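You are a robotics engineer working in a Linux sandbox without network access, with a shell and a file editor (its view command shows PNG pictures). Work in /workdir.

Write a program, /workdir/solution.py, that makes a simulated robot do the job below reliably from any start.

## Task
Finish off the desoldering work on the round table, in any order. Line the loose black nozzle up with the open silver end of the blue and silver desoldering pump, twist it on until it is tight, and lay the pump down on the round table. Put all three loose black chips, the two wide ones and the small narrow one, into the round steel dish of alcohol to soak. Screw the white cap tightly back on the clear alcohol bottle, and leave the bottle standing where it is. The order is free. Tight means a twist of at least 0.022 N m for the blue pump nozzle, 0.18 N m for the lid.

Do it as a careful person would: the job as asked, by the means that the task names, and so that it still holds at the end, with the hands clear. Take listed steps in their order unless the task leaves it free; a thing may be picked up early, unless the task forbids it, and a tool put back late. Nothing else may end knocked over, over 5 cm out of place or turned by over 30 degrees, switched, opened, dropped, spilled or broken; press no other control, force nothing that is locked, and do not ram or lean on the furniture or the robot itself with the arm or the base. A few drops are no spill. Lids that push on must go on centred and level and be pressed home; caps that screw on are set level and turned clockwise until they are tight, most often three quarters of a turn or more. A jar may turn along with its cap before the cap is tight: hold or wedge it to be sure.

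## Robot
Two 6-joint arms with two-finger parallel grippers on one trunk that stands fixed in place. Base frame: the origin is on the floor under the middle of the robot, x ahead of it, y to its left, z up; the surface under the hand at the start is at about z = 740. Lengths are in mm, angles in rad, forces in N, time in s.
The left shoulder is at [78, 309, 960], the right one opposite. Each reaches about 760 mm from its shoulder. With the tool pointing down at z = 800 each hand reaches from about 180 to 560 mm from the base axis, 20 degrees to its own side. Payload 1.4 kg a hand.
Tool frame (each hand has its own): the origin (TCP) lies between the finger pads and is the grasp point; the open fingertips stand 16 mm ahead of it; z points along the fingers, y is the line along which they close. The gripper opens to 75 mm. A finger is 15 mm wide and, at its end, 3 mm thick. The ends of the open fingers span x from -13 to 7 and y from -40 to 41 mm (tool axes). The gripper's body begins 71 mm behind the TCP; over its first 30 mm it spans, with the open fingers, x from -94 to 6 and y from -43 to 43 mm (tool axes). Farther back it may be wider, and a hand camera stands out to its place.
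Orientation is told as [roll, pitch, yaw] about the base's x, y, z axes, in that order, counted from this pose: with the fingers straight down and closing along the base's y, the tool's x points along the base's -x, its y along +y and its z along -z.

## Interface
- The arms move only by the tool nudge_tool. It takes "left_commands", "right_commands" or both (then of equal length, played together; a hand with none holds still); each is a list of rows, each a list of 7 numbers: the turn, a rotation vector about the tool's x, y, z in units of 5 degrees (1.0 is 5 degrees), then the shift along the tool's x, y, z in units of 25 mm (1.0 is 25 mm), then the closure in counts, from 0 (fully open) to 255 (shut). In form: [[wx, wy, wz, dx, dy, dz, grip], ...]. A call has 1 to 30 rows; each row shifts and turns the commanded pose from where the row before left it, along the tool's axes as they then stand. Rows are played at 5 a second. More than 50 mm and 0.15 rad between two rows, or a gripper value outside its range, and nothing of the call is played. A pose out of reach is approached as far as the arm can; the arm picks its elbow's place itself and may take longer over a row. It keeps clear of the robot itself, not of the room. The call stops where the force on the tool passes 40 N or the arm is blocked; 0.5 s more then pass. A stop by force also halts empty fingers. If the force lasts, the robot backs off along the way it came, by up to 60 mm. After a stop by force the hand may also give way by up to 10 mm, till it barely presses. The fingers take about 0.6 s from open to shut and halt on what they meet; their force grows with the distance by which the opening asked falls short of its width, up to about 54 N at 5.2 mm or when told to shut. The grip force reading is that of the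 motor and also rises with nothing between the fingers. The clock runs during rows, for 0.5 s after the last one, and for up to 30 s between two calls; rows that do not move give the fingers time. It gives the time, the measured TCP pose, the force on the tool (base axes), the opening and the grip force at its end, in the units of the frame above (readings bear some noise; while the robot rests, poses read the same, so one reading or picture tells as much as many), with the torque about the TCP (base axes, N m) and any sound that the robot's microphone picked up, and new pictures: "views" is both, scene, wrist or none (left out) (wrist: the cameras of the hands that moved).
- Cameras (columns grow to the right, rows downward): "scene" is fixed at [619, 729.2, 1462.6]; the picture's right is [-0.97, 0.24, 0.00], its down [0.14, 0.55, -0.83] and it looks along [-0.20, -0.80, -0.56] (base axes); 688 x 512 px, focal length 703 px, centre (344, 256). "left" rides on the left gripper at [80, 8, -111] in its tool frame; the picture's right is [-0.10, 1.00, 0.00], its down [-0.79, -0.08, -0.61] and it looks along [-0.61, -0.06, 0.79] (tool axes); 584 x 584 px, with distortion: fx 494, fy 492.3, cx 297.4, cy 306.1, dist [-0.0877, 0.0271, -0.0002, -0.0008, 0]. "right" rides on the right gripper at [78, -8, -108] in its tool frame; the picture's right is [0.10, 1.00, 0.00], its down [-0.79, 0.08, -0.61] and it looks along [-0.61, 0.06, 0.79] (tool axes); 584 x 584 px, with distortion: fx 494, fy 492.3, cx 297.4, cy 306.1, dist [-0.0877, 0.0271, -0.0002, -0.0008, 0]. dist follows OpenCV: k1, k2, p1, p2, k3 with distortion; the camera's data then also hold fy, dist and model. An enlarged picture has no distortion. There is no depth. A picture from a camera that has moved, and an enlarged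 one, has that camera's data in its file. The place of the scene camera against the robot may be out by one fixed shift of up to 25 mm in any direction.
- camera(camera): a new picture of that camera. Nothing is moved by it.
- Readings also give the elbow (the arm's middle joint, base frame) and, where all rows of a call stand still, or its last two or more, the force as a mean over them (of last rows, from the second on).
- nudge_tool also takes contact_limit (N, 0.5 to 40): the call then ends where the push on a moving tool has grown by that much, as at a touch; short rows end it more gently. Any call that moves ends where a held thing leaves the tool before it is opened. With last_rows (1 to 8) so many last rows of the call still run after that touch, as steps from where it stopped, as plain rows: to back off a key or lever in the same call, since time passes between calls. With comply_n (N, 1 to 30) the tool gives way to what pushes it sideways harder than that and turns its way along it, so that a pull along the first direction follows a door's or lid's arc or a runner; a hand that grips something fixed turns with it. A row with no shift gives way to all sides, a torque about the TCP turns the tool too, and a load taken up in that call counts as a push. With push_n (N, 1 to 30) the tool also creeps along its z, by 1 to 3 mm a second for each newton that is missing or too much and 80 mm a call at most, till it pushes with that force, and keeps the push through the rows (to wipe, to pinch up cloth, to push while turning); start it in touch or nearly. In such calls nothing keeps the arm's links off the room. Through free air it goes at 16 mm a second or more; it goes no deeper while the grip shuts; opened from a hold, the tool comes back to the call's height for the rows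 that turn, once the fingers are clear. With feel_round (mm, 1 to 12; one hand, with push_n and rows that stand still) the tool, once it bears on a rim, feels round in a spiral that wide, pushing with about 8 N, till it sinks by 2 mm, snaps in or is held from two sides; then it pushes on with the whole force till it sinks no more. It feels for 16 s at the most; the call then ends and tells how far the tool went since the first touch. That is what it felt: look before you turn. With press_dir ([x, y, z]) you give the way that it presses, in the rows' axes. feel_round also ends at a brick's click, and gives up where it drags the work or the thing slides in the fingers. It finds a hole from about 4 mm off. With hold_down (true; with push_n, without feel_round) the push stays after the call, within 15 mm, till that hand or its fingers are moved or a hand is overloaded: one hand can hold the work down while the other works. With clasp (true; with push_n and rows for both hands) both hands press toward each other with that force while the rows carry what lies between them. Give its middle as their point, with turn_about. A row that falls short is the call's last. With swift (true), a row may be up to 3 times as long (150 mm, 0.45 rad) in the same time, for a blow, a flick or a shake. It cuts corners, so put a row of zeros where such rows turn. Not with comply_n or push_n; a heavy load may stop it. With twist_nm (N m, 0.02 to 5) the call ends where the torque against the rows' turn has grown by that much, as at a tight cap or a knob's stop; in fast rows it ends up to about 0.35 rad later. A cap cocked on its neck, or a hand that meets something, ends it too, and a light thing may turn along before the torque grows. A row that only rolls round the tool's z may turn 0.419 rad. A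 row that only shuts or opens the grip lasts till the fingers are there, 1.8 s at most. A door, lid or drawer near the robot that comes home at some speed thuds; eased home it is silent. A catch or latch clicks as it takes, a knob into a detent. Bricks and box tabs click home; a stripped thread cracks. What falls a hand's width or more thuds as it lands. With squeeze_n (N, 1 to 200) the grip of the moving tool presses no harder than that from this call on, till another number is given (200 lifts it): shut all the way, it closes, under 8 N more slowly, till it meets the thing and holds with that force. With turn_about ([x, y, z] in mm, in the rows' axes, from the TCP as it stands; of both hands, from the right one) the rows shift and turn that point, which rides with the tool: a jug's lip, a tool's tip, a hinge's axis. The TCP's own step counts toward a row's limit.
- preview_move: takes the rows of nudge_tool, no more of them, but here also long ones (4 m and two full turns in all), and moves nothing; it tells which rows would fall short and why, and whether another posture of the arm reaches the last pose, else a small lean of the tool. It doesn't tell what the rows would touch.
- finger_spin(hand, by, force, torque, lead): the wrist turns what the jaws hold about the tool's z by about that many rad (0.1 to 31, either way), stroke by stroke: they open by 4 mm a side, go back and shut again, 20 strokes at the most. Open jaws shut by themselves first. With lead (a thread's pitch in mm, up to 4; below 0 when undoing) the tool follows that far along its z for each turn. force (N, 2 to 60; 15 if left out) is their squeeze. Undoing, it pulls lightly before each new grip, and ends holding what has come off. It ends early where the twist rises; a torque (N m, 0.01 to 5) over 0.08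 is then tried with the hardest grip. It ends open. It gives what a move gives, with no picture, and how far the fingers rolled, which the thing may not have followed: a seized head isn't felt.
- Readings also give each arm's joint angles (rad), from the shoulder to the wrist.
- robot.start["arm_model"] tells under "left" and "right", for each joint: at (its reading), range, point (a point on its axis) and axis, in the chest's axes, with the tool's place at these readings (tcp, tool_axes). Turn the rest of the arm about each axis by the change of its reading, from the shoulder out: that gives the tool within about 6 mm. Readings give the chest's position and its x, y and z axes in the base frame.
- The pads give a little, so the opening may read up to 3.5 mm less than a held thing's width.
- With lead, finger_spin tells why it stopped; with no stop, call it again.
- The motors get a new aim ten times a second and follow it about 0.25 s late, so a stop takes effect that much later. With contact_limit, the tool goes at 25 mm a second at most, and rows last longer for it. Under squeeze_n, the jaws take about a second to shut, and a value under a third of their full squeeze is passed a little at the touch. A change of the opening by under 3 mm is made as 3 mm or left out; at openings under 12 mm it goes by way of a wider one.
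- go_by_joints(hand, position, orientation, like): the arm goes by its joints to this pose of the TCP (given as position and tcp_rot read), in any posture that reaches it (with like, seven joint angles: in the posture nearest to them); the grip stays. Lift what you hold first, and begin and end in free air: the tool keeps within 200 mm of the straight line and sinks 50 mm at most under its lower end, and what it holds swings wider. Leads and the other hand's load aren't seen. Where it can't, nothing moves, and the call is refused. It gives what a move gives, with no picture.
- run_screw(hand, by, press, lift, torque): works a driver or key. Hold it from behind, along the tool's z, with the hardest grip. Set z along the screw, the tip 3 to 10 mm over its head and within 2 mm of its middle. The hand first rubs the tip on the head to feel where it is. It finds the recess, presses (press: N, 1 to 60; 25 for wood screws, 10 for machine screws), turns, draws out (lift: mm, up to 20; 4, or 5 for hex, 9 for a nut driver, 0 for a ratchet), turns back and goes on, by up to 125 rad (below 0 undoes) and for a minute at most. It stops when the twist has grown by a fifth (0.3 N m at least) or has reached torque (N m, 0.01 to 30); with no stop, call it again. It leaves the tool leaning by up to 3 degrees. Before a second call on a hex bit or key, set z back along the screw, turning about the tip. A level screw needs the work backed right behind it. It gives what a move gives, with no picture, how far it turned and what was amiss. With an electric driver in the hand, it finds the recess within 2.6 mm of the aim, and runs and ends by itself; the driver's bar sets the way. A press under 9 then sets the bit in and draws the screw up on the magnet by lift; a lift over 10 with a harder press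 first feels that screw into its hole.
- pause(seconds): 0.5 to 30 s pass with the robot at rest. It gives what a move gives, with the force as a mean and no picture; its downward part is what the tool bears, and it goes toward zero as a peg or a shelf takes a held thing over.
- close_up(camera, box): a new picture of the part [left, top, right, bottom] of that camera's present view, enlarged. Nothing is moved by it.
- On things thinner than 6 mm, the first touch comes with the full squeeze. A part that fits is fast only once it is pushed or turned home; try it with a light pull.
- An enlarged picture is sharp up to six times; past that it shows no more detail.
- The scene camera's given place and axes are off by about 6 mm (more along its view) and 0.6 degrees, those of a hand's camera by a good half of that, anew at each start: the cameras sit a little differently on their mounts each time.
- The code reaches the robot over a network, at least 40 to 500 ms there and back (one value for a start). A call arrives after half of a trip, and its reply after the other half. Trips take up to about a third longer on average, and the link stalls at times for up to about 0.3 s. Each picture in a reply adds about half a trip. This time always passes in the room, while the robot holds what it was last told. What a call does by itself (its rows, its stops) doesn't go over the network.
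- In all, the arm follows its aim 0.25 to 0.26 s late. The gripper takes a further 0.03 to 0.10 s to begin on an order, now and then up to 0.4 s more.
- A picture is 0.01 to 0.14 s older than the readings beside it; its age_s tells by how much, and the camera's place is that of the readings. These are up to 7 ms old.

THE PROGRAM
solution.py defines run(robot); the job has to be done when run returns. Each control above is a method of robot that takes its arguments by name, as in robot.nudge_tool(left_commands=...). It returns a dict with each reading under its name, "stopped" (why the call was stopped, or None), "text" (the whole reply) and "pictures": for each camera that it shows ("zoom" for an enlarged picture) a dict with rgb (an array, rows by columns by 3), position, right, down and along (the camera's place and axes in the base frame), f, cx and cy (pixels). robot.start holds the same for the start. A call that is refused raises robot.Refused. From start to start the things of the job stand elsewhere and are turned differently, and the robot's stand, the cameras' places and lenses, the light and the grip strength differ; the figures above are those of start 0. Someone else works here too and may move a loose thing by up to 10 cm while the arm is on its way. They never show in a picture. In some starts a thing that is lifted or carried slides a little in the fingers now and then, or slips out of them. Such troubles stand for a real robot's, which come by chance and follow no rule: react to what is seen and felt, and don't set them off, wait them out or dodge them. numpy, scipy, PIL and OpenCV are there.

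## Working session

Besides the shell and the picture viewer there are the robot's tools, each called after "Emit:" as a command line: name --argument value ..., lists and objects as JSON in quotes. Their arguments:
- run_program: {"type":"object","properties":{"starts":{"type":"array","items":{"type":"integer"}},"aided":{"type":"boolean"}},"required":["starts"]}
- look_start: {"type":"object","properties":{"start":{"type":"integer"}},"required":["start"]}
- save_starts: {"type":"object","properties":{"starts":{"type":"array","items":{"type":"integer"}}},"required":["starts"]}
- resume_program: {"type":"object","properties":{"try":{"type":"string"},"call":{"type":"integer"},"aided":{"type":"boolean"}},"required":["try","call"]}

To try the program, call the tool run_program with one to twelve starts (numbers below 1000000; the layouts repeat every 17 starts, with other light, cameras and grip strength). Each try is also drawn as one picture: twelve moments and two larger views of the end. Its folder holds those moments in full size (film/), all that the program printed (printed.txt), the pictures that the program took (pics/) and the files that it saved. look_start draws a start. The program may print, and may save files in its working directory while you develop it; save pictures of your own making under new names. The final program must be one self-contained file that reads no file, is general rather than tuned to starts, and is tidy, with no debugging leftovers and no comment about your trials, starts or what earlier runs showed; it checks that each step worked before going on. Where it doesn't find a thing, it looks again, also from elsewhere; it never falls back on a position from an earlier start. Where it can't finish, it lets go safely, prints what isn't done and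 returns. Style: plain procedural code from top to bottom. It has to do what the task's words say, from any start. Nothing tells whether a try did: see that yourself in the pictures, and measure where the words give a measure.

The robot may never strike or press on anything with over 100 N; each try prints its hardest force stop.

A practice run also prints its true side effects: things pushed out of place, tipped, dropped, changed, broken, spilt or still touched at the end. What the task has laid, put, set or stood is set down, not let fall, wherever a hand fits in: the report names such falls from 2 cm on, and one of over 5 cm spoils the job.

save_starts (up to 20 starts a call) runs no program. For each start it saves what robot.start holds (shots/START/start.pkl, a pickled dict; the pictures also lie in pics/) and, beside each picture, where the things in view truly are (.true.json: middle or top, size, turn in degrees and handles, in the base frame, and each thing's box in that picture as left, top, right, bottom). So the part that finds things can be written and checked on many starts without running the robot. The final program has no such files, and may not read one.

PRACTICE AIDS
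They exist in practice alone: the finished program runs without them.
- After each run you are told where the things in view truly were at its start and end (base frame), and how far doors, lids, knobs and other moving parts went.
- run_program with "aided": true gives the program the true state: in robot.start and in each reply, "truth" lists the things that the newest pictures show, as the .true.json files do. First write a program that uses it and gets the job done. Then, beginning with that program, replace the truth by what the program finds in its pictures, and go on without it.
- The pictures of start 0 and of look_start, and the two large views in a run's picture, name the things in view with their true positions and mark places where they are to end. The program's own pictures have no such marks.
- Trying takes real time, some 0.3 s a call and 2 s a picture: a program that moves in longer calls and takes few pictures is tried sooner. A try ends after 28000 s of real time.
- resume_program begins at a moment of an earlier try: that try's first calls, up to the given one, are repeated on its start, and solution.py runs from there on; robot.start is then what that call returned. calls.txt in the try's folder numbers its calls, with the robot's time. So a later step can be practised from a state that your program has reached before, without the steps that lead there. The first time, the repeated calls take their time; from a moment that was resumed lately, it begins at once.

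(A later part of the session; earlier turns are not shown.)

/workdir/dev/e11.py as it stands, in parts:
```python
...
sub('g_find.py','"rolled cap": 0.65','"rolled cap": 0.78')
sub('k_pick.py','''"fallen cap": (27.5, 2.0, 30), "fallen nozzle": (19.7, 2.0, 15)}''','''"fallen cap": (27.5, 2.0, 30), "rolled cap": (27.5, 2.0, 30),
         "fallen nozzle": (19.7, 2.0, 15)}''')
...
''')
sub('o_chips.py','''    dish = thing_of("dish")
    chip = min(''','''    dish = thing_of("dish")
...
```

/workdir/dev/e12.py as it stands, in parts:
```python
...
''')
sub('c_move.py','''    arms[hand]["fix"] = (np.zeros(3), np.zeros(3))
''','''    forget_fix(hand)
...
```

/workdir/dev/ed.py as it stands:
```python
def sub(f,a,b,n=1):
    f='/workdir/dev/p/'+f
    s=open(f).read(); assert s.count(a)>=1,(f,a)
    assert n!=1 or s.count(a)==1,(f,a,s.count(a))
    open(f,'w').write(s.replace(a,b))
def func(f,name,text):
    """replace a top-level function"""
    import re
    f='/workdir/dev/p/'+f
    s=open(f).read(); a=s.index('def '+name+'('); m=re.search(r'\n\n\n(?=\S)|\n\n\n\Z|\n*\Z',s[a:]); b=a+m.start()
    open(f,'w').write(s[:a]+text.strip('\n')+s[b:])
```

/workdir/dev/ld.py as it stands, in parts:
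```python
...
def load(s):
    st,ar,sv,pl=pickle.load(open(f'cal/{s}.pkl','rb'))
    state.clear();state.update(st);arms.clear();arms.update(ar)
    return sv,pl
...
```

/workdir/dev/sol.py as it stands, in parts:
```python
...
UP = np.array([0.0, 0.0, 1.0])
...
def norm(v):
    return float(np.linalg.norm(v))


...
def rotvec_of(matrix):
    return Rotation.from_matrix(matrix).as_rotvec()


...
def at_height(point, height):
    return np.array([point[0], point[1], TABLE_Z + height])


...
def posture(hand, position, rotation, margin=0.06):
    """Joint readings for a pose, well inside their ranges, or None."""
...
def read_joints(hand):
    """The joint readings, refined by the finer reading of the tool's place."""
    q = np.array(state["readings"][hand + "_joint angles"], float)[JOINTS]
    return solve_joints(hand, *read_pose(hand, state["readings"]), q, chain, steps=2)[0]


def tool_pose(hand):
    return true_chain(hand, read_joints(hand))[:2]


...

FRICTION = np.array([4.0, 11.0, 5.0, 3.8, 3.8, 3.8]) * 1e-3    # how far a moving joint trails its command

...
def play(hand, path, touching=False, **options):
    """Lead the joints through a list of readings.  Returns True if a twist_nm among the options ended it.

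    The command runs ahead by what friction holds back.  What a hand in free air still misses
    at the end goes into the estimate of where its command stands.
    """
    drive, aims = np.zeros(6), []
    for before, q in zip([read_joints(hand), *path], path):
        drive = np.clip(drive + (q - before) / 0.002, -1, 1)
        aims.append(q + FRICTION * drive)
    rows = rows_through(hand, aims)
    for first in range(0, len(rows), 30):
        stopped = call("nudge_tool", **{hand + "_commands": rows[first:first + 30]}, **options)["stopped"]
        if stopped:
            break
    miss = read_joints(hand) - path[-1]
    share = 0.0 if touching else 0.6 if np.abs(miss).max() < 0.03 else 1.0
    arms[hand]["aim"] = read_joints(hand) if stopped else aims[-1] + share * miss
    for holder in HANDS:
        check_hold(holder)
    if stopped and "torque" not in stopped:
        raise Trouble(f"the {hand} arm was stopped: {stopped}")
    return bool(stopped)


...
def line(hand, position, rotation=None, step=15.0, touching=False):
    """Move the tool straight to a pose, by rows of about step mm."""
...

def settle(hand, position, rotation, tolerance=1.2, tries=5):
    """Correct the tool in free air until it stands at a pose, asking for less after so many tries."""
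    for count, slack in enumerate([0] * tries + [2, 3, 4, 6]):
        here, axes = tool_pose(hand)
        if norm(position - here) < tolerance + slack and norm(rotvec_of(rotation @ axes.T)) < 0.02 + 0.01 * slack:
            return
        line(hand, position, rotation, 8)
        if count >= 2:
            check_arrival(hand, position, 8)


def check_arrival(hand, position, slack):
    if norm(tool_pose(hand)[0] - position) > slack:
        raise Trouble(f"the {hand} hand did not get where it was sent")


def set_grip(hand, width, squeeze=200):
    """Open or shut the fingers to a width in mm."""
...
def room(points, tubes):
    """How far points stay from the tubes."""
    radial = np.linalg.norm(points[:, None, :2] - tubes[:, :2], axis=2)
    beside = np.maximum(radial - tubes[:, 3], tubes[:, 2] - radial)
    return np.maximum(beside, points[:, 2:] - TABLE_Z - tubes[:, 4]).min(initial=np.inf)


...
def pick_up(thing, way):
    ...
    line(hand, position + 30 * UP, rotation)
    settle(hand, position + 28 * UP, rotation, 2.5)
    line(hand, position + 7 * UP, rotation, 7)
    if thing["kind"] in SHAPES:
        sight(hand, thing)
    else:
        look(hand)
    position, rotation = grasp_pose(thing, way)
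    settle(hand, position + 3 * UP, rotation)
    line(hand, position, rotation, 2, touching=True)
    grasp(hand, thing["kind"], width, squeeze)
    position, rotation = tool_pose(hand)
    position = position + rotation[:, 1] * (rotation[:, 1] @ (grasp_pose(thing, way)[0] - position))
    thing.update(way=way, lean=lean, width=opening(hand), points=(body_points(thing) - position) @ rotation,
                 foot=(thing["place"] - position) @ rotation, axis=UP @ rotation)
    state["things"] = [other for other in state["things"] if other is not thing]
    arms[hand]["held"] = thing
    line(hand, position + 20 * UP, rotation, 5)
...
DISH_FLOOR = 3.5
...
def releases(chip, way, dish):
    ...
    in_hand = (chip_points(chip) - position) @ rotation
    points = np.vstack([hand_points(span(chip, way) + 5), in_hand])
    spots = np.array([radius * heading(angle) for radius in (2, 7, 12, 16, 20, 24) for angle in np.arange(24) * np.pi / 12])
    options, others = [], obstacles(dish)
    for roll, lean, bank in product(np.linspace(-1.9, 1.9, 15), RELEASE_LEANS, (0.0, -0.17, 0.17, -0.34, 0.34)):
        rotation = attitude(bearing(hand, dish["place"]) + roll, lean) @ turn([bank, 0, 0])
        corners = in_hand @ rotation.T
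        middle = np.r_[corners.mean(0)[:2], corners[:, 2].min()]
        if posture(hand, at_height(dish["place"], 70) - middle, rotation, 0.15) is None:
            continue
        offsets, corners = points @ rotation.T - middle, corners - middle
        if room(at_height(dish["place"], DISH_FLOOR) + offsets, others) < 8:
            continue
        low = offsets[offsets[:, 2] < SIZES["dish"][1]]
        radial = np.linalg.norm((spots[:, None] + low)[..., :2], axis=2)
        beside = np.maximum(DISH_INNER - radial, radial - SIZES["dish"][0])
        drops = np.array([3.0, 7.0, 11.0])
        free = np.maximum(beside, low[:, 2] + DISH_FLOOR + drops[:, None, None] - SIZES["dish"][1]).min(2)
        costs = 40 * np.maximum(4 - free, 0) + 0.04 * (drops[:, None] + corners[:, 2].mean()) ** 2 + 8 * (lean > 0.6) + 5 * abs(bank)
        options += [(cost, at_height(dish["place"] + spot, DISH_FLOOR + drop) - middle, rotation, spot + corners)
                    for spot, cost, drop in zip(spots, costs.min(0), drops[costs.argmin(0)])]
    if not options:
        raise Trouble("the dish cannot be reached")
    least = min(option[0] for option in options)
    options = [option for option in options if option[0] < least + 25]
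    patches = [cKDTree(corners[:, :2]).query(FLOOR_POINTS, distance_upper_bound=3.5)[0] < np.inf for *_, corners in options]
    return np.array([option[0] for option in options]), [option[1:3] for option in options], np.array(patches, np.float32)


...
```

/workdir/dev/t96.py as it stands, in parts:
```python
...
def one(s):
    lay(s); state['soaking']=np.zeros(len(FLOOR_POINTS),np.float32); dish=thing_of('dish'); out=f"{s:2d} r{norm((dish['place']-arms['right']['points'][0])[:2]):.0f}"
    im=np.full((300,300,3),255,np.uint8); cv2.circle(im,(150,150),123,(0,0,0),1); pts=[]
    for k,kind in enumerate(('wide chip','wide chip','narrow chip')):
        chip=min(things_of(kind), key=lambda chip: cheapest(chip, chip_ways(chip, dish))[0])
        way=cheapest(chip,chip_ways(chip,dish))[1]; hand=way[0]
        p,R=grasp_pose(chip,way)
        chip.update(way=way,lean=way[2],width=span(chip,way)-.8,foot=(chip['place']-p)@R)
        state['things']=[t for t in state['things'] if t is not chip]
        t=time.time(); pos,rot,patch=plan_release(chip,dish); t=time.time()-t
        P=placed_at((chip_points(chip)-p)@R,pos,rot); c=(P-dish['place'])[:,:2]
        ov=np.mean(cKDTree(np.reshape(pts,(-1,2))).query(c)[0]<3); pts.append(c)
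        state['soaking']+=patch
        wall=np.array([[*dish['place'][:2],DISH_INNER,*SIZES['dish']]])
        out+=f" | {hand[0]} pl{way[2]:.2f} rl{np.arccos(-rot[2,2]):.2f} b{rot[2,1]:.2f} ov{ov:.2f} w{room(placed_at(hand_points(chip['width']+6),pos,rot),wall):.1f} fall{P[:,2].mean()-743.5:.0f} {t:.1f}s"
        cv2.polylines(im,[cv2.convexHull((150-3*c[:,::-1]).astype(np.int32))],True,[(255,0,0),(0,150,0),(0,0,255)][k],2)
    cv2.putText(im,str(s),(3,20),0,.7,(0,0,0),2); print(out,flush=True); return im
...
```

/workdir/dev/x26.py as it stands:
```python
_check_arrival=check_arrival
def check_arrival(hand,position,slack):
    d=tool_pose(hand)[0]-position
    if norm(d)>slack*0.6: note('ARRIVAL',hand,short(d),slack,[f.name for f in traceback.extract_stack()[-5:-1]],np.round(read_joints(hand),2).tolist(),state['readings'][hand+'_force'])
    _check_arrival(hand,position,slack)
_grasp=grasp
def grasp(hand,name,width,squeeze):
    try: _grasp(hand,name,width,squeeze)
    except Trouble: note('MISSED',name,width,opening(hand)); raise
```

```bash
cd /workdir/dev; cat > t99.py <<'E'
import pickle,glob,sys,numpy as np
np.set_printoptions(precision=1,suppress=True,linewidth=200)
for f in sorted(glob.glob(f'../runs/{sys.argv[1]}_*/out.pkl')):
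  O=pickle.load(open(f,'rb')); s=f.split('/')[2]
  for k in (0,2,3,4):
    D=[]
    for o in O:
        if o[0]!=k: continue
        dq=np.array([c[0]+c[2] for c in o[3]]); dc=np.array([c[1] for c in o[3]])
        e=np.cumsum(dq-dc,0)[:,2]+0.003*np.sign(dq[:,2]); D.append(np.diff(e))
    D=np.array(D)*1000; s+=f' | p{k} sd{D.std():.1f} ac{np.mean(D[:,1:]*D[:,:-1])/D.var():.2f}'
  print(s)
for o in [o for o in O if o[0]==2][6:10]:
    print(o[1])
    for c in o[3]: print('  want',1000*c[0][1:4],'cmd',1000*c[1][1:4],'got',1000*(c[0]+c[2])[1:4],'err',c[3])
E
python3 t99.py 043
```

```text
043_start217 | p0 sd7.3 ac-0.12 | p2 sd13.8 ac-0.27 | p3 sd16.6 ac-0.26 | p4 sd17.8 ac-0.23
043_start307 | p0 sd6.8 ac-0.23 | p2 sd18.7 ac-0.41 | p3 sd17.2 ac-0.23 | p4 sd16.7 ac-0.51
043_start316 | p0 sd5.7 ac-0.12 | p2 sd17.9 ac-0.48 | p3 sd16.2 ac-0.37 | p4 sd12.8 ac-0.48
043_start332 | p0 sd7.9 ac-0.07 | p2 sd14.5 ac-0.39 | p3 sd18.9 ac-0.26 | p4 sd14.1 ac-0.25
A
  want [ -0.1 -15.6   5.8] cmd [-11.9  -9.4   3.5] got [ -8.6 -15.6   7.3] err [-0.9  0.2  4.2]
  want [ 8.4  0.  -1.5] cmd [16.8  5.  -7.5] got [ 17.7  14.  -16.9] err [-1.   1.6 -8.9]
  want [ -9.3 -14.   15.4] cmd [-27.6 -13.4  15.8] got [-18.9 -14.   14.6] err [-0.3 -1.   5.1]
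  want [9.6 0.  0.8] cmd [27.8  5.  -1.8] got [14.7  0.  -1.7] err [-0.9  0.2 -3.1]
  want [-5.2  0.   2.5] cmd [-25.1   0.    3.8] got [-4.7  0.   5.2] err [-1.8  1.  -0.7]
B
  want [ 44.3 -79.1  42.1] cmd [ 43.3 -77.3  40.1] got [ 37.2 -79.1  37.9] err [1.6 0.4 4.1]
  want [7.1 0.  4.1] cmd [4.3 3.2 2.5] got [32.9  0.  15.6] err [ -5.1   0.6 -14.3]
  want [-25.8   0.  -11.4] cmd [-35.5   0.  -10.5] got [-58.    0.   -9.7] err [ 2.3  0.5 17.2]
  want [32.3  0.  -1.8] cmd [39.4  0.  -0.8] got [45.2  0.  -3.2] err [-0.8  0.2 -6.9]
  want [-12.9   0.    1.5] cmd [-27.8   0.    3.8] got [-13.6   0.    1.9] err [-0.2 -0.6  0.3]
C
  want [-24.7  53.8 -30.7] cmd [-45.7  62.  -36.3] got [-13.6  41.9 -29.3] err [ 1.1 -0.2 -2.5]
  want [-11.1  12.   -1.6] cmd [-3.4  3.7 -0.1] got [-13.3  22.3  -5. ] err [-1.1  0.5 -1.8]
  want [  2.1 -10.1   3.3] cmd [20.6 -9.3  4.1] got [ -5.6   9.  -12.5] err [ 0.3 -0.4 -0.8]
  want [  7.7 -19.1  15.7] cmd [ 2.3 -5.6  4.7] got [ 7.9 -2.3  5.4] err [-1.   0.8 -4.7]
  want [ -0.2 -16.8  10.3] cmd [-10.9  -5.1   3.1] got [ -5.1 -18.1   4.2] err [ 1.9 -1.3  3.3]
D
  want [-19.1  28.7 -16.2] cmd [-29.5  14.7  -7.7] got [-5.3 -3.3  4.6] err [0.6 1.1 1.2]
  want [-13.8  32.  -20.8] cmd [ -6.9  16.  -10.4] got [ 1.5 11.7 -9.2] err [-0.1 -0.6 -2.8]
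  want [-15.4  20.3 -11.6] cmd [-7.7 10.2 -5.8] got [-3.7  7.4 -3.9] err [ 0.   1.1 -2.6]
  want [-11.6  12.9  -7.8] cmd [-5.8  6.5 -3.9] got [-6.3 10.2 -6. ] err [-0.5 -1.1 -2. ]
  want [-5.4  2.8 -1.9] cmd [-2.7  1.4 -0.8] got [-3.7  4.3 -2.6] err [-0.3  0.1 -1.2]
```

```bash
cd /workdir/dev
python3 - <<'E'
from ed import *
func('c_move.py','settle','''
def settle(hand, position, rotation, tolerance=1.2, tries=5):
    """Correct the tool in free air until it stands at a pose, asking for less after so many tries.

    A stretched arm scatters round its aim; one that keeps missing on the same side is blocked.
    """
    misses = []
    for slack in [0] * tries + [2, 3, 4, 6, 6, 6]:
        here, axes = tool_pose(hand)
        misses.append(position - here)
        if norm(misses[-1]) < tolerance + slack and norm(rotvec_of(rotation @ axes.T)) < 0.02 + 0.01 * slack:
            return
        if len(misses) > 3 and misses[-1] @ misses[-2] > 8 ** 2:
            break
        line(hand, position, rotation, 8)
    check_arrival(hand, position, 8)
''')
sub('c_move.py','[4.0, 11.0, 5.0, 3.8, 3.8, 3.8]','[2.2, 10.0, 3.2, 2.0, 2.5, 2.3]')
sub('c_move.py','0.6 if np.abs(miss).max() < 0.03','0.5 if np.abs(miss).max() < 0.03')
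sub('b_kin.py','q, chain, steps=2)[0]','q, chain, steps=2, margin=-0.5)[0]')
sub('o_chips.py','''        if posture(hand, at_height(dish["place"], 70) - middle, rotation, 0.15) is None:
            continue
        offsets, corners = points @ rotation.T - middle, corners - middle
        if room(at_height(dish["place"], DISH_FLOOR) + offsets, others) < 8:
            continue
''','''        offsets, corners = points @ rotation.T - middle, corners - middle
        q = posture(hand, at_height(dish["place"], 70) - middle, rotation, 0.15)
        if q is None or room(at_height(dish["place"], DISH_FLOOR) + offsets, others) < 8:
            continue
''')
sub('o_chips.py','''        costs = 40 * np.maximum(4 - free, 0) + 0.04 * (drops[:, None] + corners[:, 2].mean()) ** 2 + 8 * (lean > 0.6) + 5 * abs(bank)
''','''        costs = 40 * np.maximum(4 - free, 0) + 0.04 * (drops[:, None] + corners[:, 2].mean()) ** 2
        costs += 8 * (lean > 0.6) + 5 * abs(bank) + 25 * max(0.9 - q[2], 0)
''')
E
cat p/[a-w]_*.py > sol.py
sed -i 's/ {t:.1f}s"/ q{posture(hand,pos+65*UP,rot)[2]:.2f}"/' t96.py; python3 t96.py
for r in 038 042; do cat ../runs/${r}_*/trace.txt | python3 -c "
import sys,re,numpy as np,collections
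T=sys.stdin.read().split('\n'); D=collections.defaultdict(list); last=None
for t in T:
    m=re.search(r'touch (\w+) None from \S+ miss (\S+)',t)
    if m: last=eval(m.group(2))
    m=re.search(r'pick_up \(([a-z ]+),.*foot=(\S+)',t)
    if m and last: D[m.group(1)].append(last+eval(m.group(2)))
np.set_printoptions(precision=1,suppress=True)
for k,v in D.items(): print(k,len(v),np.mean(v,0),np.std(v,0))
"; done; python3 rs.py 042 | cut -c1-200
```

```text
 0 r470 | r pl0.25 rl0.10 b0.00 ov0.00 w4.0 fall9 q1.11 | r pl0.25 rl0.10 b0.00 ov0.04 w4.0 fall9 q1.13 | r pl0.55 rl0.20 b0.17 ov0.00 w4.4 fall10 q1.11
 1 r517 | r pl0.25 rl0.10 b0.00 ov0.00 w4.2 fall12 q0.79 | r pl0.25 rl0.20 b0.17 ov0.00 w4.2 fall8 q0.95 | r pl0.25 rl0.30 b-0.16 ov0.16 w3.8 fall13 q0.99
 2 r464 | r pl0.25 rl0.55 b0.00 ov0.00 w4.2 fall11 q1.26 | r pl0.25 rl0.10 b0.00 ov0.00 w5.0 fall9 q1.14 | r pl0.00 rl0.70 b0.00 ov0.00 w4.6 fall10 q1.86
 3 r501 | r pl0.25 rl0.10 b0.00 ov0.00 w4.2 fall9 q0.83 | l pl0.25 rl0.10 b0.00 ov0.10 w4.3 fall9 q0.87 | r pl0.25 rl0.64 b0.28 ov0.00 w4.2 fall11 q1.63
 4 r419 | r pl0.25 rl0.10 b0.00 ov0.00 w4.1 fall9 q1.47 | r pl0.70 rl0.00 b0.00 ov0.00 w4.1 fall12 q1.53 | r pl0.00 rl0.10 b0.00 ov0.00 w4.2 fall11 q1.24
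 5 r466 | r pl0.25 rl0.10 b0.00 ov0.00 w4.1 fall9 q1.12 | r pl0.25 rl0.00 b0.00 ov0.04 w4.1 fall11 q1.14 | r pl0.25 rl0.00 b0.00 ov0.00 w4.0 fall12 q0.94
 6 r500 | r pl0.25 rl0.10 b0.00 ov0.00 w5.4 fall13 q0.80 | r pl0.25 rl0.10 b0.00 ov0.04 w4.6 fall9 q0.83 | r pl0.25 rl0.64 b0.28 ov0.14 w4.2 fall11 q1.64
 7 r504 | r pl0.25 rl0.10 b0.00 ov0.00 w4.2 fall9 q0.74 | r pl0.70 rl0.00 b0.00 ov0.00 w4.2 fall12 q0.84 | r pl0.25 rl0.43 b0.16 ov0.12 w4.3 fall13 q0.95
 8 r561 | r pl0.40 rl0.42 b0.32 ov0.00 w4.4 fall14 q0.88 | r pl0.40 rl0.20 b-0.17 ov0.02 w5.3 fall20 q0.73 | r pl0.55 rl0.40 b0.00 ov0.20 w4.4 fall12 q0.87
 9 r505 | r pl0.25 rl0.70 b0.00 ov0.00 w4.2 fall13 q0.96 | l pl0.40 rl0.57 b0.14 ov0.00 w4.1 fall11 q0.88 | r pl0.00 rl0.64 b0.28 ov0.14 w4.1 fall13 q1.62
10 r553 | r pl0.25 rl0.55 b0.00 ov0.00 w4.2 fall11 q1.00 | r pl0.25 rl0.43 b-0.16 ov0.06 w4.0 fall16 q0.90 | l pl0.70 rl0.35 b0.33 ov0.24 w4.7 fall11 q0.59
11 r499 | r pl0.25 rl0.55 b0.00 ov0.00 w4.2 fall11 q0.97 | r pl0.25 rl0.10 b0.00 ov0.00 w4.9 fall9 q0.79 | r pl0.70 rl0.35 b-0.33 ov0.16 w4.1 fall11 q1.42
12 r480 | r pl0.25 rl0.10 b0.00 ov0.00 w4.3 fall9 q0.99 | r pl0.25 rl0.10 b0.00 ov0.04 w5.4 fall13 q1.03 | r pl0.25 rl0.70 b0.00 ov0.00 w4.7 fall9 q1.71
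13 r554 | l pl0.55 rl0.42 b-0.32 ov0.00 w5.3 fall16 q0.59 | r pl0.25 rl0.55 b0.00 ov0.06 w3.9 fall8 q0.85 | r pl0.70 rl0.35 b-0.33 ov0.02 w4.1 fall8 q1.02
14 r461 | r pl0.25 rl0.10 b0.00 ov0.00 w4.4 fall12 q1.10 | r pl0.25 rl0.55 b0.00 ov0.00 w4.6 fall11 q1.31 | r pl0.25 rl0.00 b0.00 ov0.00 w4.6 fall12 q1.01
15 r543 | r pl0.25 rl0.30 b0.16 ov0.00 w4.0 fall14 q0.82 | r pl0.25 rl0.55 b0.00 ov0.06 w4.6 fall11 q0.76 | r pl0.70 rl0.35 b0.33 ov0.10 w3.9 fall16 q1.08
16 r505 | r pl0.25 rl0.10 b0.00 ov0.00 w4.9 fall9 q0.71 | r pl0.55 rl0.00 b0.00 ov0.00 w5.3 fall13 q0.83 | r pl0.70 rl0.42 b0.32 ov0.00 w4.8 fall16 q1.05
cap 12 [ 0.   0.4 -0.1  2.1 -0.  18.4] [0.8 0.8 0.7 0.9 0.1 0.7]
nozzle 13 [ 0.   0.2  0.2  2.8 -0.  17.5] [0.8 0.5 0.4 0.7 0.1 0.4]
pump 13 [ 0.4 -0.   0.2 27.9  0.  17.9] [0.9 0.6 0.7 0.8 0.1 0.6]
wide chip 24 [ 0.6  0.2  0.6  4.1  0.1 17.7] [1.  0.8 0.9 1.2 0.6 0.6]
narrow chip 12 [ 0.7  0.4  0.8  4.2  0.  17.3] [1.  0.5 1.  2.7 0.1 0.5]
cap 10 [ 0.2  0.5 -0.1  2.8  0.  18.4] [0.9 1.1 0.8 1.1 0.1 0.7]
nozzle 10 [ 0.4 -0.   0.5  2.3 -0.  17.6] [1.  0.8 0.7 0.6 0.  0.3]
pump 10 [ 0.7  0.4  0.9 27.8 -0.4 18.2] [0.9 0.5 1.  0.7 1.  0.9]
wide chip 21 [ 0.5  0.   0.8  4.8 -0.1 17.8] [1.  0.7 1.2 1.9 1.2 0.9]
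narrow chip 10 [ 0.4  0.1  0.9  4.5  0.  17.7] [1.  0.7 0.7 2.4 0.1 0.8]
217 pk5 cap FFFFFFTT 278° Mz0.17 noz FFFTT rel 58.4 51.6 53.8 | di57 cap98 bot74 cob74 noz91 pu37 mou88 wi75 na31 | F13 unreg0 
307 pk1 cap FFFTT 272° Mz0.23 noz FFFTT rel 52.7 55.5 52.2 | di64 cap98 bot67 cob92 noz90 pu40 mou77 wi50 na91 | F9 unreg0 
309 pk1 cap FFFFT 277° Mz0.06 noz FFFTT rel 52.0 50.0 | di60 cap96 bot68 cob90 noz94 pu42 mou86 wi76 na91 | F8 unreg0 
313 pk7 cap FFFTT 272° Mz0.18 noz FFFTT rel 49.5 59.0 54.9 | di62 cap96 bot72 cob86 noz93 pu41 mou76 wi57 na87 | F9 unreg0 
314 pk4 cap FFFTT 270° Mz0.17 noz FFFFTTT rel 53.2 53.5 55.8 | di57 cap90 bot70 cob75 noz93 pu40 mou82 wi72 na86 | F15 unreg0 
316 pk12 cap FFFTT 274° Mz0.18 noz FFFFTT rel 53.3 52.9 62.6 | di65 cap96 bot72 cob74 noz92 pu47 mou91 wi0 na55 | F13 unreg0 
321 pk4 cap FFFTT 274° Mz0.31 noz FFFTT rel 58.3 52.0 52.3 | di51 cap94 bot62 cob89 noz92 pu43 mou80 wi72 na71 | F14 unreg0 
322 pk6 cap FFFTT 273° Mz0.23 noz FFFTT rel 49.1 47.6 58.8 | di56 cap85 bot62 cob88 noz90 pu41 mou62 wi75 na56 | F9 unreg0 
332 pk2 cap FFFTT 278° Mz0.31 noz FFFTT rel 54.2 48.8 55.1 | di68 cap92 bot68 cob83 noz86 pu40 mou72 wi0 na91 | F9 unreg0 
335 pk11 cap FFFTT 276° Mz0.24 noz FFFTT rel 55.4 54.4 57.3 | di61 cap90 bot71 cob69 noz93 pu44 mou74 wi83 na88 | F8 unreg0 
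```

```bash
cd /workdir/dev; python3 - <<'E'
from ed import *
sub('o_chips.py','0.04 * (drops[:, None] + corners[:, 2].mean()) ** 2','((drops[:, None] + corners[:, 2].mean()) / 8) ** 4')
sub('k_pick.py','''    settle(hand, position + 3 * UP, rotation)
    line(hand, position, rotation, 2, touching=True)''','''    settle(hand, position + 3 * UP, rotation)
    line(hand, position - 0.6 * UP, rotation, 2, touching=True)    # short moves end a little short''')
E
cat p/[a-w]_*.py > sol.py; python3 t96.py | awk '{s=$1; for(i=2;i<=NF;i++) if($i ~ /^(ov|fall|q|w)/ || $i=="|") s=s" "$i; print s}'
cat > picks.sh <<'E'
cat ../runs/${1}_*/trace.txt | python3 -c "
import sys,re,numpy as np,collections
T=sys.stdin.read().split('\n'); D=collections.defaultdict(list); last=None
for t in T:
    m=re.search(r'touch (\w+) None from \S+ miss (\S+)',t)
    if m: last=eval(m.group(2))
    m=re.search(r'pick_up \(([a-z ]+),.*foot=(\S+)',t)
    if m and last: D[m.group(1)].append(last+eval(m.group(2)))
np.set_printoptions(precision=1,suppress=True)
for k,v in D.items(): print(k,len(v),np.mean(v,0),np.std(v,0))
"
E
./build.sh x26.py; python3 undefined.py sol.py
```

```text
0 | ov0.00 w4.0 fall9 q1.11 | ov0.04 w4.0 fall9 q1.13 | ov0.00 w4.4 fall10 q1.11
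1 | ov0.00 w4.2 fall12 q0.79 | ov0.00 w4.2 fall8 q0.95 | ov0.16 w3.8 fall13 q0.99
2 | ov0.00 w4.2 fall11 q1.26 | ov0.00 w5.0 fall9 q1.14 | ov0.00 w4.6 fall10 q1.86
3 | ov0.00 w4.2 fall9 q0.83 | ov0.10 w4.3 fall9 q0.87 | ov0.00 w4.2 fall11 q1.63
4 | ov0.00 w4.1 fall9 q1.47 | ov0.00 w4.1 fall12 q1.53 | ov0.00 w4.2 fall11 q1.24
5 | ov0.00 w4.1 fall9 q1.12 | ov0.04 w4.1 fall11 q1.14 | ov0.00 w4.0 fall12 q0.94
6 | ov0.00 w5.4 fall13 q0.80 | ov0.04 w4.6 fall9 q0.83 | ov0.14 w4.2 fall11 q1.64
7 | ov0.00 w4.2 fall9 q0.74 | ov0.00 w4.2 fall12 q0.84 | ov0.12 w4.3 fall13 q0.95
8 | ov0.00 w4.4 fall14 q0.88 | ov0.12 w4.5 fall11 q0.71 | ov0.18 w3.6 fall13 q0.88
9 | ov0.00 w3.9 fall9 q0.97 | ov0.00 w4.1 fall11 q0.88 | ov0.08 w5.6 fall11 q1.68
10 | ov0.00 w4.0 fall11 q0.84 | ov0.00 w3.8 fall14 q0.69 | ov0.29 w4.7 fall11 q0.60
11 | ov0.00 w4.2 fall11 q0.97 | ov0.00 w4.9 fall9 q0.79 | ov0.16 w4.1 fall11 q1.42
12 | ov0.00 w4.3 fall9 q0.99 | ov0.04 w5.4 fall13 q1.03 | ov0.00 w4.7 fall9 q1.71
13 | ov0.00 w4.2 fall13 q0.69 | ov0.08 w3.9 fall8 q0.85 | ov0.08 w4.8 fall16 q0.89
14 | ov0.00 w4.4 fall12 q1.10 | ov0.00 w4.6 fall11 q1.31 | ov0.02 w4.1 fall11 q1.78
15 | ov0.00 w4.0 fall14 q0.82 | ov0.06 w4.6 fall11 q0.76 | ov0.10 w3.7 fall12 q1.09
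16 | ov0.00 w4.9 fall9 q0.71 | ov0.00 w5.3 fall13 q0.83 | ov0.00 w4.8 fall16 q1.05
undefined set()
unused set()
```

Emit:
run_program --starts '[332,217,316,348,338,341,343,352,345,356]'

```text
start 332: the program ran to its end; ended at 675 s after 354 calls; force stops 0; side effects: none; picture: runs/044_start332/film.png
truly, at the start (base frame, mm): alcohol bottle middle [422.0, 192.0, 806.0], turned -84.0 degrees; salvaged KVM3618T driver chip middle [390.0, -37.0, 742.0], turned 1.0 degrees; wash dish middle [516.0, -64.0, 763.0], turned -45.0 degrees; salvaged KVM3618 driver chip middle [375.0, -107.0, 742.0], turned -79.0 degrees; logic chip middle [448.0, -23.0, 743.0], turned 6.0 degrees; blue desoldering pump middle [384.0, 56.0, 750.0], turned -52.0 degrees; round table top [530.0, 35.0, 740.0], turned -45.0 degrees; lid middle [290.0, 106.0, 748.0], turned -45.0 degrees; blue pump release button middle [395.0, 65.0, 761.0], slid to -0.0 (shut 0.0, open 2.0); blue pump plunger middle [434.0, 95.0, 753.0], slid to -0.0 (shut 0.0, open 26.0); blue pump nozzle middle [332.0, -49.0, 753.0], turned -45.0 degrees; newspaper middle [621.0, 135.0, 744.0], its own corners [[462.0, 112.0, 740.0], [489.0, 82.0, 740.0], [687.0, 262.0, 740.0], [661.0, 291.0, 740.0]], 57% lying open
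truly, at the end (base frame, mm): alcohol bottle middle [424.0, 189.0, 806.0], turned -90.0 degrees; salvaged KVM3618T driver chip middle [528.0, -80.0, 746.0], turned 31.0 degrees; wash dish middle [516.0, -63.0, 763.0], turned -44.0 degrees; logic chip middle [534.0, -54.0, 747.0], turned -49.0 degrees; blue desoldering pump middle [384.0, 60.0, 750.0], turned -56.0 degrees; round table top [530.0, 35.0, 740.0], turned -45.0 degrees; lid middle [424.0, 189.0, 868.0], turned 29.0 degrees
truly, parts that move: blue pump release button slides from 0 (shut) to 2 (open) mm: -0 at the start, -0 to -0 on the way, -0 at the end; blue pump plunger slides from 0 (shut) to 26 (open) mm: -0 at the start, -0 to -0 on the way, -0 at the end
An attempt to put a wide chip into the dish failed: the wide chip is not where it was.
All steps are done.

start 217: the program ran to its end; ended at 861 s after 504 calls; force stops 0; side effects: none; picture: runs/044_start217/film.png
truly, at the start (base frame, mm): alcohol bottle middle [496.0, 277.0, 806.0], turned 62.0 degrees; salvaged KVM3618T driver chip middle [509.0, 41.0, 742.0], turned -158.0 degrees; wash dish middle [552.0, -28.0, 763.0], turned -45.0 degrees; salvaged KVM3618 driver chip middle [502.0, -129.0, 742.0], turned 48.0 degrees; logic chip middle [512.0, -86.0, 743.0], turned -45.0 degrees; blue desoldering pump middle [419.0, 92.0, 750.0], turned -52.0 degrees; round table top [566.0, 71.0, 740.0], turned -45.0 degrees; blue pump nozzle middle [368.0, -14.0, 753.0], turned -45.0 degrees; blue pump release button middle [430.0, 101.0, 761.0], slid to -0.0 (shut 0.0, open 2.0); lid middle [325.0, 142.0, 748.0], turned -45.0 degrees; blue pump plunger middle [469.0, 131.0, 753.0], slid to -0.0 (shut 0.0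, open 26.0); blue soldering iron middle [659.0, -126.0, 755.0], turned -97.0 degrees; white pocket screwdriver middle [686.0, -4.0, 746.0], turned 174.0 degrees
truly, at the end (base frame, mm): alcohol bottle middle [500.0, 279.0, 806.0], turned 61.0 degrees; wash dish middle [552.0, -28.0, 763.0], turned -45.0 degrees; blue desoldering pump middle [418.0, 92.0, 750.0], turned -54.0 degrees; round table top [566.0, 71.0, 740.0], turned -45.0 degrees; lid middle [500.0, 279.0, 868.0], turned -3.0 degrees
truly, parts that move: blue pump release button slides from 0 (shut) to 2 (open) mm: -0 at the start, -0 to -0 on the way, -0 at the end; blue pump plunger slides from 0 (shut) to 26 (open) mm: -0 at the start, -0 to -0 on the way, -0 at the end; green pump plunger slides from 0 (shut) to 26 (open) mm: -0 at the start, -0 to -0 on the way, -0 at the end
An attempt to screw the cap on the bottle failed: the right hand did not get where it was sent.
All steps are done.

start 316: the program ran to its end; ended at 569 s after 335 calls; force stops 0; side effects: none; picture: runs/044_start316/film.png
truly, at the start (base frame, mm): alcohol bottle middle [464.0, 187.0, 806.0], turned 113.0 degrees; salvaged KVM3618T driver chip middle [459.0, -117.0, 742.0], turned 94.0 degrees; wash dish middle [542.0, -50.0, 763.0], turned 130.0 degrees; salvaged KVM3618 driver chip middle [511.0, -172.0, 742.0], turned 9.0 degrees; logic chip middle [476.0, -22.0, 743.0], turned 21.0 degrees; blue desoldering pump middle [454.0, 56.0, 750.0], turned -52.0 degrees; round table top [601.0, 35.0, 740.0], turned -45.0 degrees; blue pump nozzle middle [403.0, -49.0, 753.0], turned -45.0 degrees; lid middle [361.0, 106.0, 748.0], turned -45.0 degrees; blue pump release button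 middle [466.0, 65.0, 761.0], slid to -0.0 (shut 0.0, open 2.0); blue pump plunger middle [505.0, 95.0, 753.0], slid to -0.0 (shut 0.0, open 26.0)
truly, at the end (base frame, mm): alcohol bottle middle [466.0, 188.0, 806.0], turned 112.0 degrees; wash dish middle [543.0, -50.0, 763.0], turned 130.0 degrees; salvaged KVM3618 driver chip middle [537.0, -62.0, 748.0], turned -62.0 degrees; logic chip middle [572.0, -57.0, 750.0], turned -75.0 degrees; blue desoldering pump middle [458.0, 54.0, 750.0], turned -53.0 degrees; round table top [601.0, 35.0, 740.0], turned -45.0 degrees
truly, parts that move: blue pump release button slides from 0 (shut) to 2 (open) mm: -0 at the start, -0 to -0 on the way, -0 at the end; blue pump plunger slides from 0 (shut) to 26 (open) mm: -0 at the start, -0 to -0 on the way, -0 at the end; green pump plunger slides from 0 (shut) to 26 (open) mm: -0 at the start, -0 to -0 on the way, -0 at the end
All steps are done.

start 348: the program ran to its end; ended at 995 s after 594 calls; force stops 0; side effects: none; picture: runs/044_start348/film.png
truly, at the start (base frame, mm): alcohol bottle middle [512.0, 117.0, 806.0], turned 123.0 degrees; salvaged KVM3618T driver chip middle [529.0, -233.0, 742.0], turned -76.0 degrees; wash dish middle [587.0, -134.0, 763.0], turned -45.0 degrees; salvaged KVM3618 driver chip middle [582.0, -293.0, 742.0], turned 19.0 degrees; logic chip middle [499.0, -122.0, 743.0], turned -137.0 degrees; blue desoldering pump middle [454.0, -14.0, 750.0], turned -52.0 degrees; round table top [601.0, -35.0, 740.0], turned -45.0 degrees; blue pump nozzle middle [403.0, -120.0, 753.0], turned -45.0 degrees; blue pump release button middle [466.0, -6.0, 761.0], slid to -0.0 (shut 0.0, open 2.0); lid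 middle [361.0, 35.0, 748.0], turned -45.0 degrees; blue pump plunger middle [505.0, 24.0, 753.0], slid to -0.0 (shut 0.0, open 26.0); blue soldering iron middle [694.0, -232.0, 755.0], turned -97.0 degrees
truly, at the end (base frame, mm): alcohol bottle middle [511.0, 117.0, 806.0], turned 123.0 degrees; wash dish middle [587.0, -134.0, 763.0], turned -45.0 degrees; blue desoldering pump middle [450.0, -34.0, 750.0], turned -55.0 degrees; round table top [601.0, -35.0, 740.0], turned -45.0 degrees
truly, parts that move: blue pump release button slides from 0 (shut) to 2 (open) mm: -0 at the start, -0 to -0 on the way, -0 at the end; blue pump plunger slides from 0 (shut) to 26 (open) mm: -0 at the start, -0 to -0 on the way, -0 at the end
An attempt to screw the nozzle on the pump failed: the pump slipped out of the left hand.
An attempt to put a wide chip into the dish failed: the fingers missed the wide chip.
An attempt to screw the nozzle on the pump failed: the pump slipped out of the left hand.
All steps are done.

start 338: the program ran to its end; ended at 549 s after 323 calls; force stops 0; side effects: none; picture: runs/044_start338/film.png
truly, at the start (base frame, mm): alcohol bottle middle [429.0, 79.0, 806.0], turned -91.0 degrees; salvaged KVM3618T driver chip middle [509.0, -164.0, 742.0], turned 127.0 degrees; wash dish middle [574.0, -100.0, 763.0], turned -127.0 degrees; salvaged KVM3618 driver chip middle [554.0, -282.0, 742.0], turned -151.0 degrees; logic chip middle [485.0, -115.0, 743.0], turned 151.0 degrees; blue desoldering pump middle [454.0, -14.0, 750.0], turned -52.0 degrees; round table top [601.0, -35.0, 740.0], turned -45.0 degrees; blue pump nozzle middle [403.0, -120.0, 753.0], turned -45.0 degrees; blue pump release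 button middle [466.0, -6.0, 761.0], slid to -0.0 (shut 0.0, open 2.0); lid middle [361.0, 35.0, 748.0], turned -45.0 degrees; blue pump plunger middle [505.0, 24.0, 753.0], slid to -0.0 (shut 0.0, open 26.0); blue soldering iron middle [694.0, -232.0, 755.0], turned -97.0 degrees
truly, at the end (base frame, mm): alcohol bottle middle [425.0, 79.0, 806.0], turned -98.0 degrees; salvaged KVM3618T driver chip middle [586.0, -112.0, 746.0], turned 53.0 degrees; wash dish middle [574.0, -100.0, 763.0], turned -127.0 degrees; logic chip middle [596.0, -82.0, 748.0], turned -3.0 degrees; blue desoldering pump middle [456.0, -14.0, 750.0], turned -52.0 degrees; round table top [601.0, -35.0, 740.0], turned -45.0 degrees
truly, parts that move: blue pump release button slides from 0 (shut) to 2 (open) mm: -0 at the start, -0 to -0 on the way, -0 at the end; blue pump plunger slides from 0 (shut) to 26 (open) mm: -0 at the start, -0 to -0 on the way, -0 at the end; green pump plunger slides from 0 (shut) to 26 (open) mm: -0 at the start, -0 to -0 on the way, -0 at the end; green pump release button slides from 0 (shut) to 2 (open) mm: -0 at the start, -0 to -0 on the way, -0 at the end
All steps are done.

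start 341: the program ran to its end; ended at 634 s after 362 calls; force stops 0; side effects: none; picture: runs/044_start341/film.png
truly, at the start (base frame, mm): alcohol bottle middle [423.0, 144.0, 806.0], turned -93.0 degrees; salvaged KVM3618T driver chip middle [436.0, -72.0, 742.0], turned 137.0 degrees; wash dish middle [523.0, -94.0, 763.0], turned 147.0 degrees; salvaged KVM3618 driver chip middle [546.0, -265.0, 742.0], turned 69.0 degrees; logic chip middle [513.0, -216.0, 743.0], turned -60.0 degrees; blue desoldering pump middle [419.0, 21.0, 750.0], turned -52.0 degrees; round table top [566.0, 0.0, 740.0], turned -45.0 degrees; lid middle [325.0, 71.0, 748.0], turned -45.0 degrees; blue pump nozzle middle [368.0, -85.0, 753.0], turned -45.0 degrees; blue pump release button middle [430.0, 30.0, 761.0], slid to -0.0 (shut 0.0, open 2.0); blue pump plunger middle [469.0, 60.0, 753.0], slid to -0.0 (shut 0.0, open 26.0); newspaper middle [657.0, 100.0, 744.0], its own corners [[498.0, 76.0, 740.0], [524.0, 46.0, 740.0], [722.0, 227.0, 740.0], [697.0, 256.0, 740.0]], 57% lying open
truly, at the end (base frame, mm): alcohol bottle middle [421.0, 141.0, 806.0], turned -92.0 degrees; salvaged KVM3618T driver chip middle [534.0, -109.0, 746.0], turned -121.0 degrees; wash dish middle [523.0, -94.0, 763.0], turned 147.0 degrees; logic chip middle [538.0, -77.0, 747.0], turned -13.0 degrees; blue desoldering pump middle [420.0, 18.0, 750.0], turned -53.0 degrees; round table top [566.0, 0.0, 740.0], turned -45.0 degrees
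truly, parts that move: blue pump release button slides from 0 (shut) to 2 (open) mm: -0 at the start, -0 to -0 on the way, -0 at the end; blue pump plunger slides from 0 (shut) to 26 (open) mm: -0 at the start, -0 to -0 on the way, -0 at the end
An attempt to put a wide chip into the dish failed: the wide chip is not where it was.
All steps are done.

start 343: the program ran to its end; ended at 633 s after 381 calls; force stops 0; side effects: none; picture: runs/044_start343/film.png
truly, at the start (base frame, mm): alcohol bottle middle [450.0, 205.0, 806.0], turned -102.0 degrees; salvaged KVM3618T driver chip middle [406.0, -97.0, 742.0], turned -119.0 degrees; wash dish middle [465.0, 6.0, 763.0], turned 49.0 degrees; salvaged KVM3618 driver chip middle [482.0, -187.0, 742.0], turned -61.0 degrees; logic chip middle [454.0, -114.0, 743.0], turned 163.0 degrees; blue desoldering pump middle [384.0, 56.0, 750.0], turned -52.0 degrees; round table top [530.0, 36.0, 740.0], turned -45.0 degrees; blue pump nozzle middle [332.0, -49.0, 753.0], turned -45.0 degrees; blue pump release button middle [395.0, 65.0, 761.0], slid to -0.0 (shut 0.0, open 2.0); lid middle [290.0, 106.0, 748.0], turned -45.0 degrees; blue pump plunger middle [434.0, 95.0, 753.0], slid to -0.0 (shut 0.0, open 26.0); blue soldering iron middle [624.0, -161.0, 755.0], turned -97.0 degrees; white pocket screwdriver middle [650.0, -39.0, 746.0], turned 174.0 degrees
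truly, at the end (base frame, mm): alcohol bottle middle [448.0, 200.0, 806.0], turned -111.0 degrees; salvaged KVM3618T driver chip middle [457.0, -13.0, 748.0], turned -21.0 degrees; wash dish middle [465.0, 6.0, 763.0], turned 49.0 degrees; blue desoldering pump middle [384.0, 57.0, 750.0], turned -54.0 degrees; round table top [530.0, 36.0, 740.0], turned -45.0 degrees; lid middle [448.0, 200.0, 868.0], turned 18.0 degrees
truly, parts that move: blue pump release button slides from 0 (shut) to 2 (open) mm: -0 at the start, -0 to -0 on the way, -0 at the end; blue pump plunger slides from 0 (shut) to 26 (open) mm: -0 at the start, -0 to -0 on the way, -0 at the end
All steps are done.

start 352: the program ran to its end; ended at 654 s after 399 calls; force stops 0; side effects: none; picture: runs/044_start352/film.png
truly, at the start (base frame, mm): alcohol bottle middle [473.0, 158.0, 806.0], turned -89.0 degrees; salvaged KVM3618T driver chip middle [423.0, -198.0, 742.0], turned -39.0 degrees; wash dish middle [490.0, -101.0, 763.0], turned 24.0 degrees; salvaged KVM3618 driver chip middle [452.0, -245.0, 742.0], turned -88.0 degrees; logic chip middle [385.0, -139.0, 743.0], turned 55.0 degrees; blue desoldering pump middle [384.0, -14.0, 750.0], turned -52.0 degrees; round table top [530.0, -35.0, 740.0], turned -45.0 degrees; blue pump nozzle middle [332.0, -120.0, 753.0], turned -45.0 degrees; blue pump release button middle [395.0, -6.0, 761.0], slid to -0.0 (shut 0.0, open 2.0); lid middle [290.0, 35.0, 748.0], turned -45.0 degrees; blue pump plunger middle [434.0, 24.0, 753.0], slid to -0.0 (shut 0.0, open 26.0); blue soldering iron middle [624.0, -232.0, 755.0], turned -97.0 degrees; white pocket screwdriver middle [650.0, -110.0, 746.0], turned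 174.0 degrees
truly, at the end (base frame, mm): alcohol bottle middle [473.0, 154.0, 806.0], turned -88.0 degrees; wash dish middle [490.0, -99.0, 763.0], turned 24.0 degrees; logic chip middle [505.0, -80.0, 747.0], turned 137.0 degrees; blue desoldering pump middle [383.0, -14.0, 750.0], turned -52.0 degrees; round table top [530.0, -35.0, 740.0], turned -45.0 degrees
truly, parts that move: blue pump release button slides from 0 (shut) to 2 (open) mm: -0 at the start, -0 to -0 on the way, -0 at the end; blue pump plunger slides from 0 (shut) to 26 (open) mm: -0 at the start, -0 to -0 on the way, -0 at the end; green pump plunger slides from 0 (shut) to 26 (open) mm: -0 at the start, -0 to -0 on the way, -0 at the end
All steps are done.

start 345: the program ran to its end; ended at 1160 s after 712 calls; force stops 0; side effects: none; picture: runs/044_start345/film.png
truly, at the start (base frame, mm): alcohol bottle middle [449.0, 230.0, 806.0], turned -18.0 degrees; salvaged KVM3618T driver chip middle [506.0, -222.0, 742.0], turned -103.0 degrees; wash dish middle [437.0, -18.0, 763.0], turned -132.0 degrees; salvaged KVM3618 driver chip middle [470.0, -181.0, 742.0], turned 121.0 degrees; logic chip middle [476.0, -128.0, 743.0], turned 124.0 degrees; blue desoldering pump middle [384.0, 56.0, 750.0], turned -52.0 degrees; round table top [530.0, 36.0, 740.0], turned -45.0 degrees; blue pump nozzle middle [332.0, -49.0, 753.0], turned -45.0 degrees; blue pump release button middle [395.0, 65.0, 761.0], slid to -0.0 (shut 0.0, open 2.0); lid middle [290.0, 106.0, 748.0], turned -45.0 degrees; blue pump plunger middle [434.0, 95.0, 753.0], slid to -0.0 (shut 0.0, open 26.0); blue soldering iron middle [624.0, -161.0, 755.0], turned -97.0 degrees; white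 pocket screwdriver middle [650.0, -39.0, 746.0], turned 174.0 degrees
truly, at the end (base frame, mm): alcohol bottle middle [452.0, 232.0, 806.0], turned -17.0 degrees; wash dish middle [437.0, -18.0, 763.0], turned -132.0 degrees; blue desoldering pump middle [378.0, 60.0, 750.0], turned -53.0 degrees; round table top [530.0, 36.0, 740.0], turned -45.0 degrees; lid middle [452.0, 232.0, 868.0], turned 8.0 degrees
truly, parts that move: blue pump release button slides from 0 (shut) to 2 (open) mm: -0 at the start, -0 to -0 on the way, -0 at the end; blue pump plunger slides from 0 (shut) to 26 (open) mm: -0 at the start, -0 to -0 on the way, -0 at the end; green pump plunger slides from 0 (shut) to 26 (open) mm: -0 at the start, -0 to -0 on the way, -0 at the end
An attempt to screw the cap on the bottle failed: the cap does not sink onto the bottle's neck.
All steps are done.

start 356: the program ran to its end; ended at 699 s after 444 calls; force stops 0; side effects: none; picture: runs/044_start356/film.png
truly, at the start (base frame, mm): alcohol bottle middle [486.0, 133.0, 806.0], turned 60.0 degrees; salvaged KVM3618T driver chip middle [589.0, -141.0, 742.0], turned -146.0 degrees; wash dish middle [513.0, -82.0, 763.0], turned 52.0 degrees; salvaged KVM3618 driver chip middle [538.0, -263.0, 742.0], turned -148.0 degrees; logic chip middle [467.0, -138.0, 743.0], turned -42.0 degrees; blue desoldering pump middle [454.0, -14.0, 750.0], turned -52.0 degrees; round table top [601.0, -35.0, 740.0], turned -45.0 degrees; blue pump nozzle middle [403.0, -120.0, 753.0], turned -45.0 degrees; lid middle [361.0, 35.0, 748.0], turned -45.0 degrees; blue pump release button middle [466.0, -6.0, 761.0], slid to -0.0 (shut 0.0, open 2.0); blue pump plunger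 middle [505.0, 24.0, 753.0], slid to -0.0 (shut 0.0, open 26.0)
truly, at the end (base frame, mm): alcohol bottle middle [486.0, 131.0, 806.0], turned 60.0 degrees; wash dish middle [513.0, -82.0, 763.0], turned 52.0 degrees; logic chip middle [491.0, -89.0, 747.0], turned -60.0 degrees; blue desoldering pump middle [451.0, -8.0, 750.0], turned -52.0 degrees; round table top [601.0, -35.0, 740.0], turned -45.0 degrees
truly, parts that move: blue pump release button slides from 0 (shut) to 2 (open) mm: -0 at the start, -0 to -0 on the way, -0 at the end; blue pump plunger slides from 0 (shut) to 26 (open) mm: -0 at the start, -0 to -0 on the way, -0 at the end
All steps are done.
```

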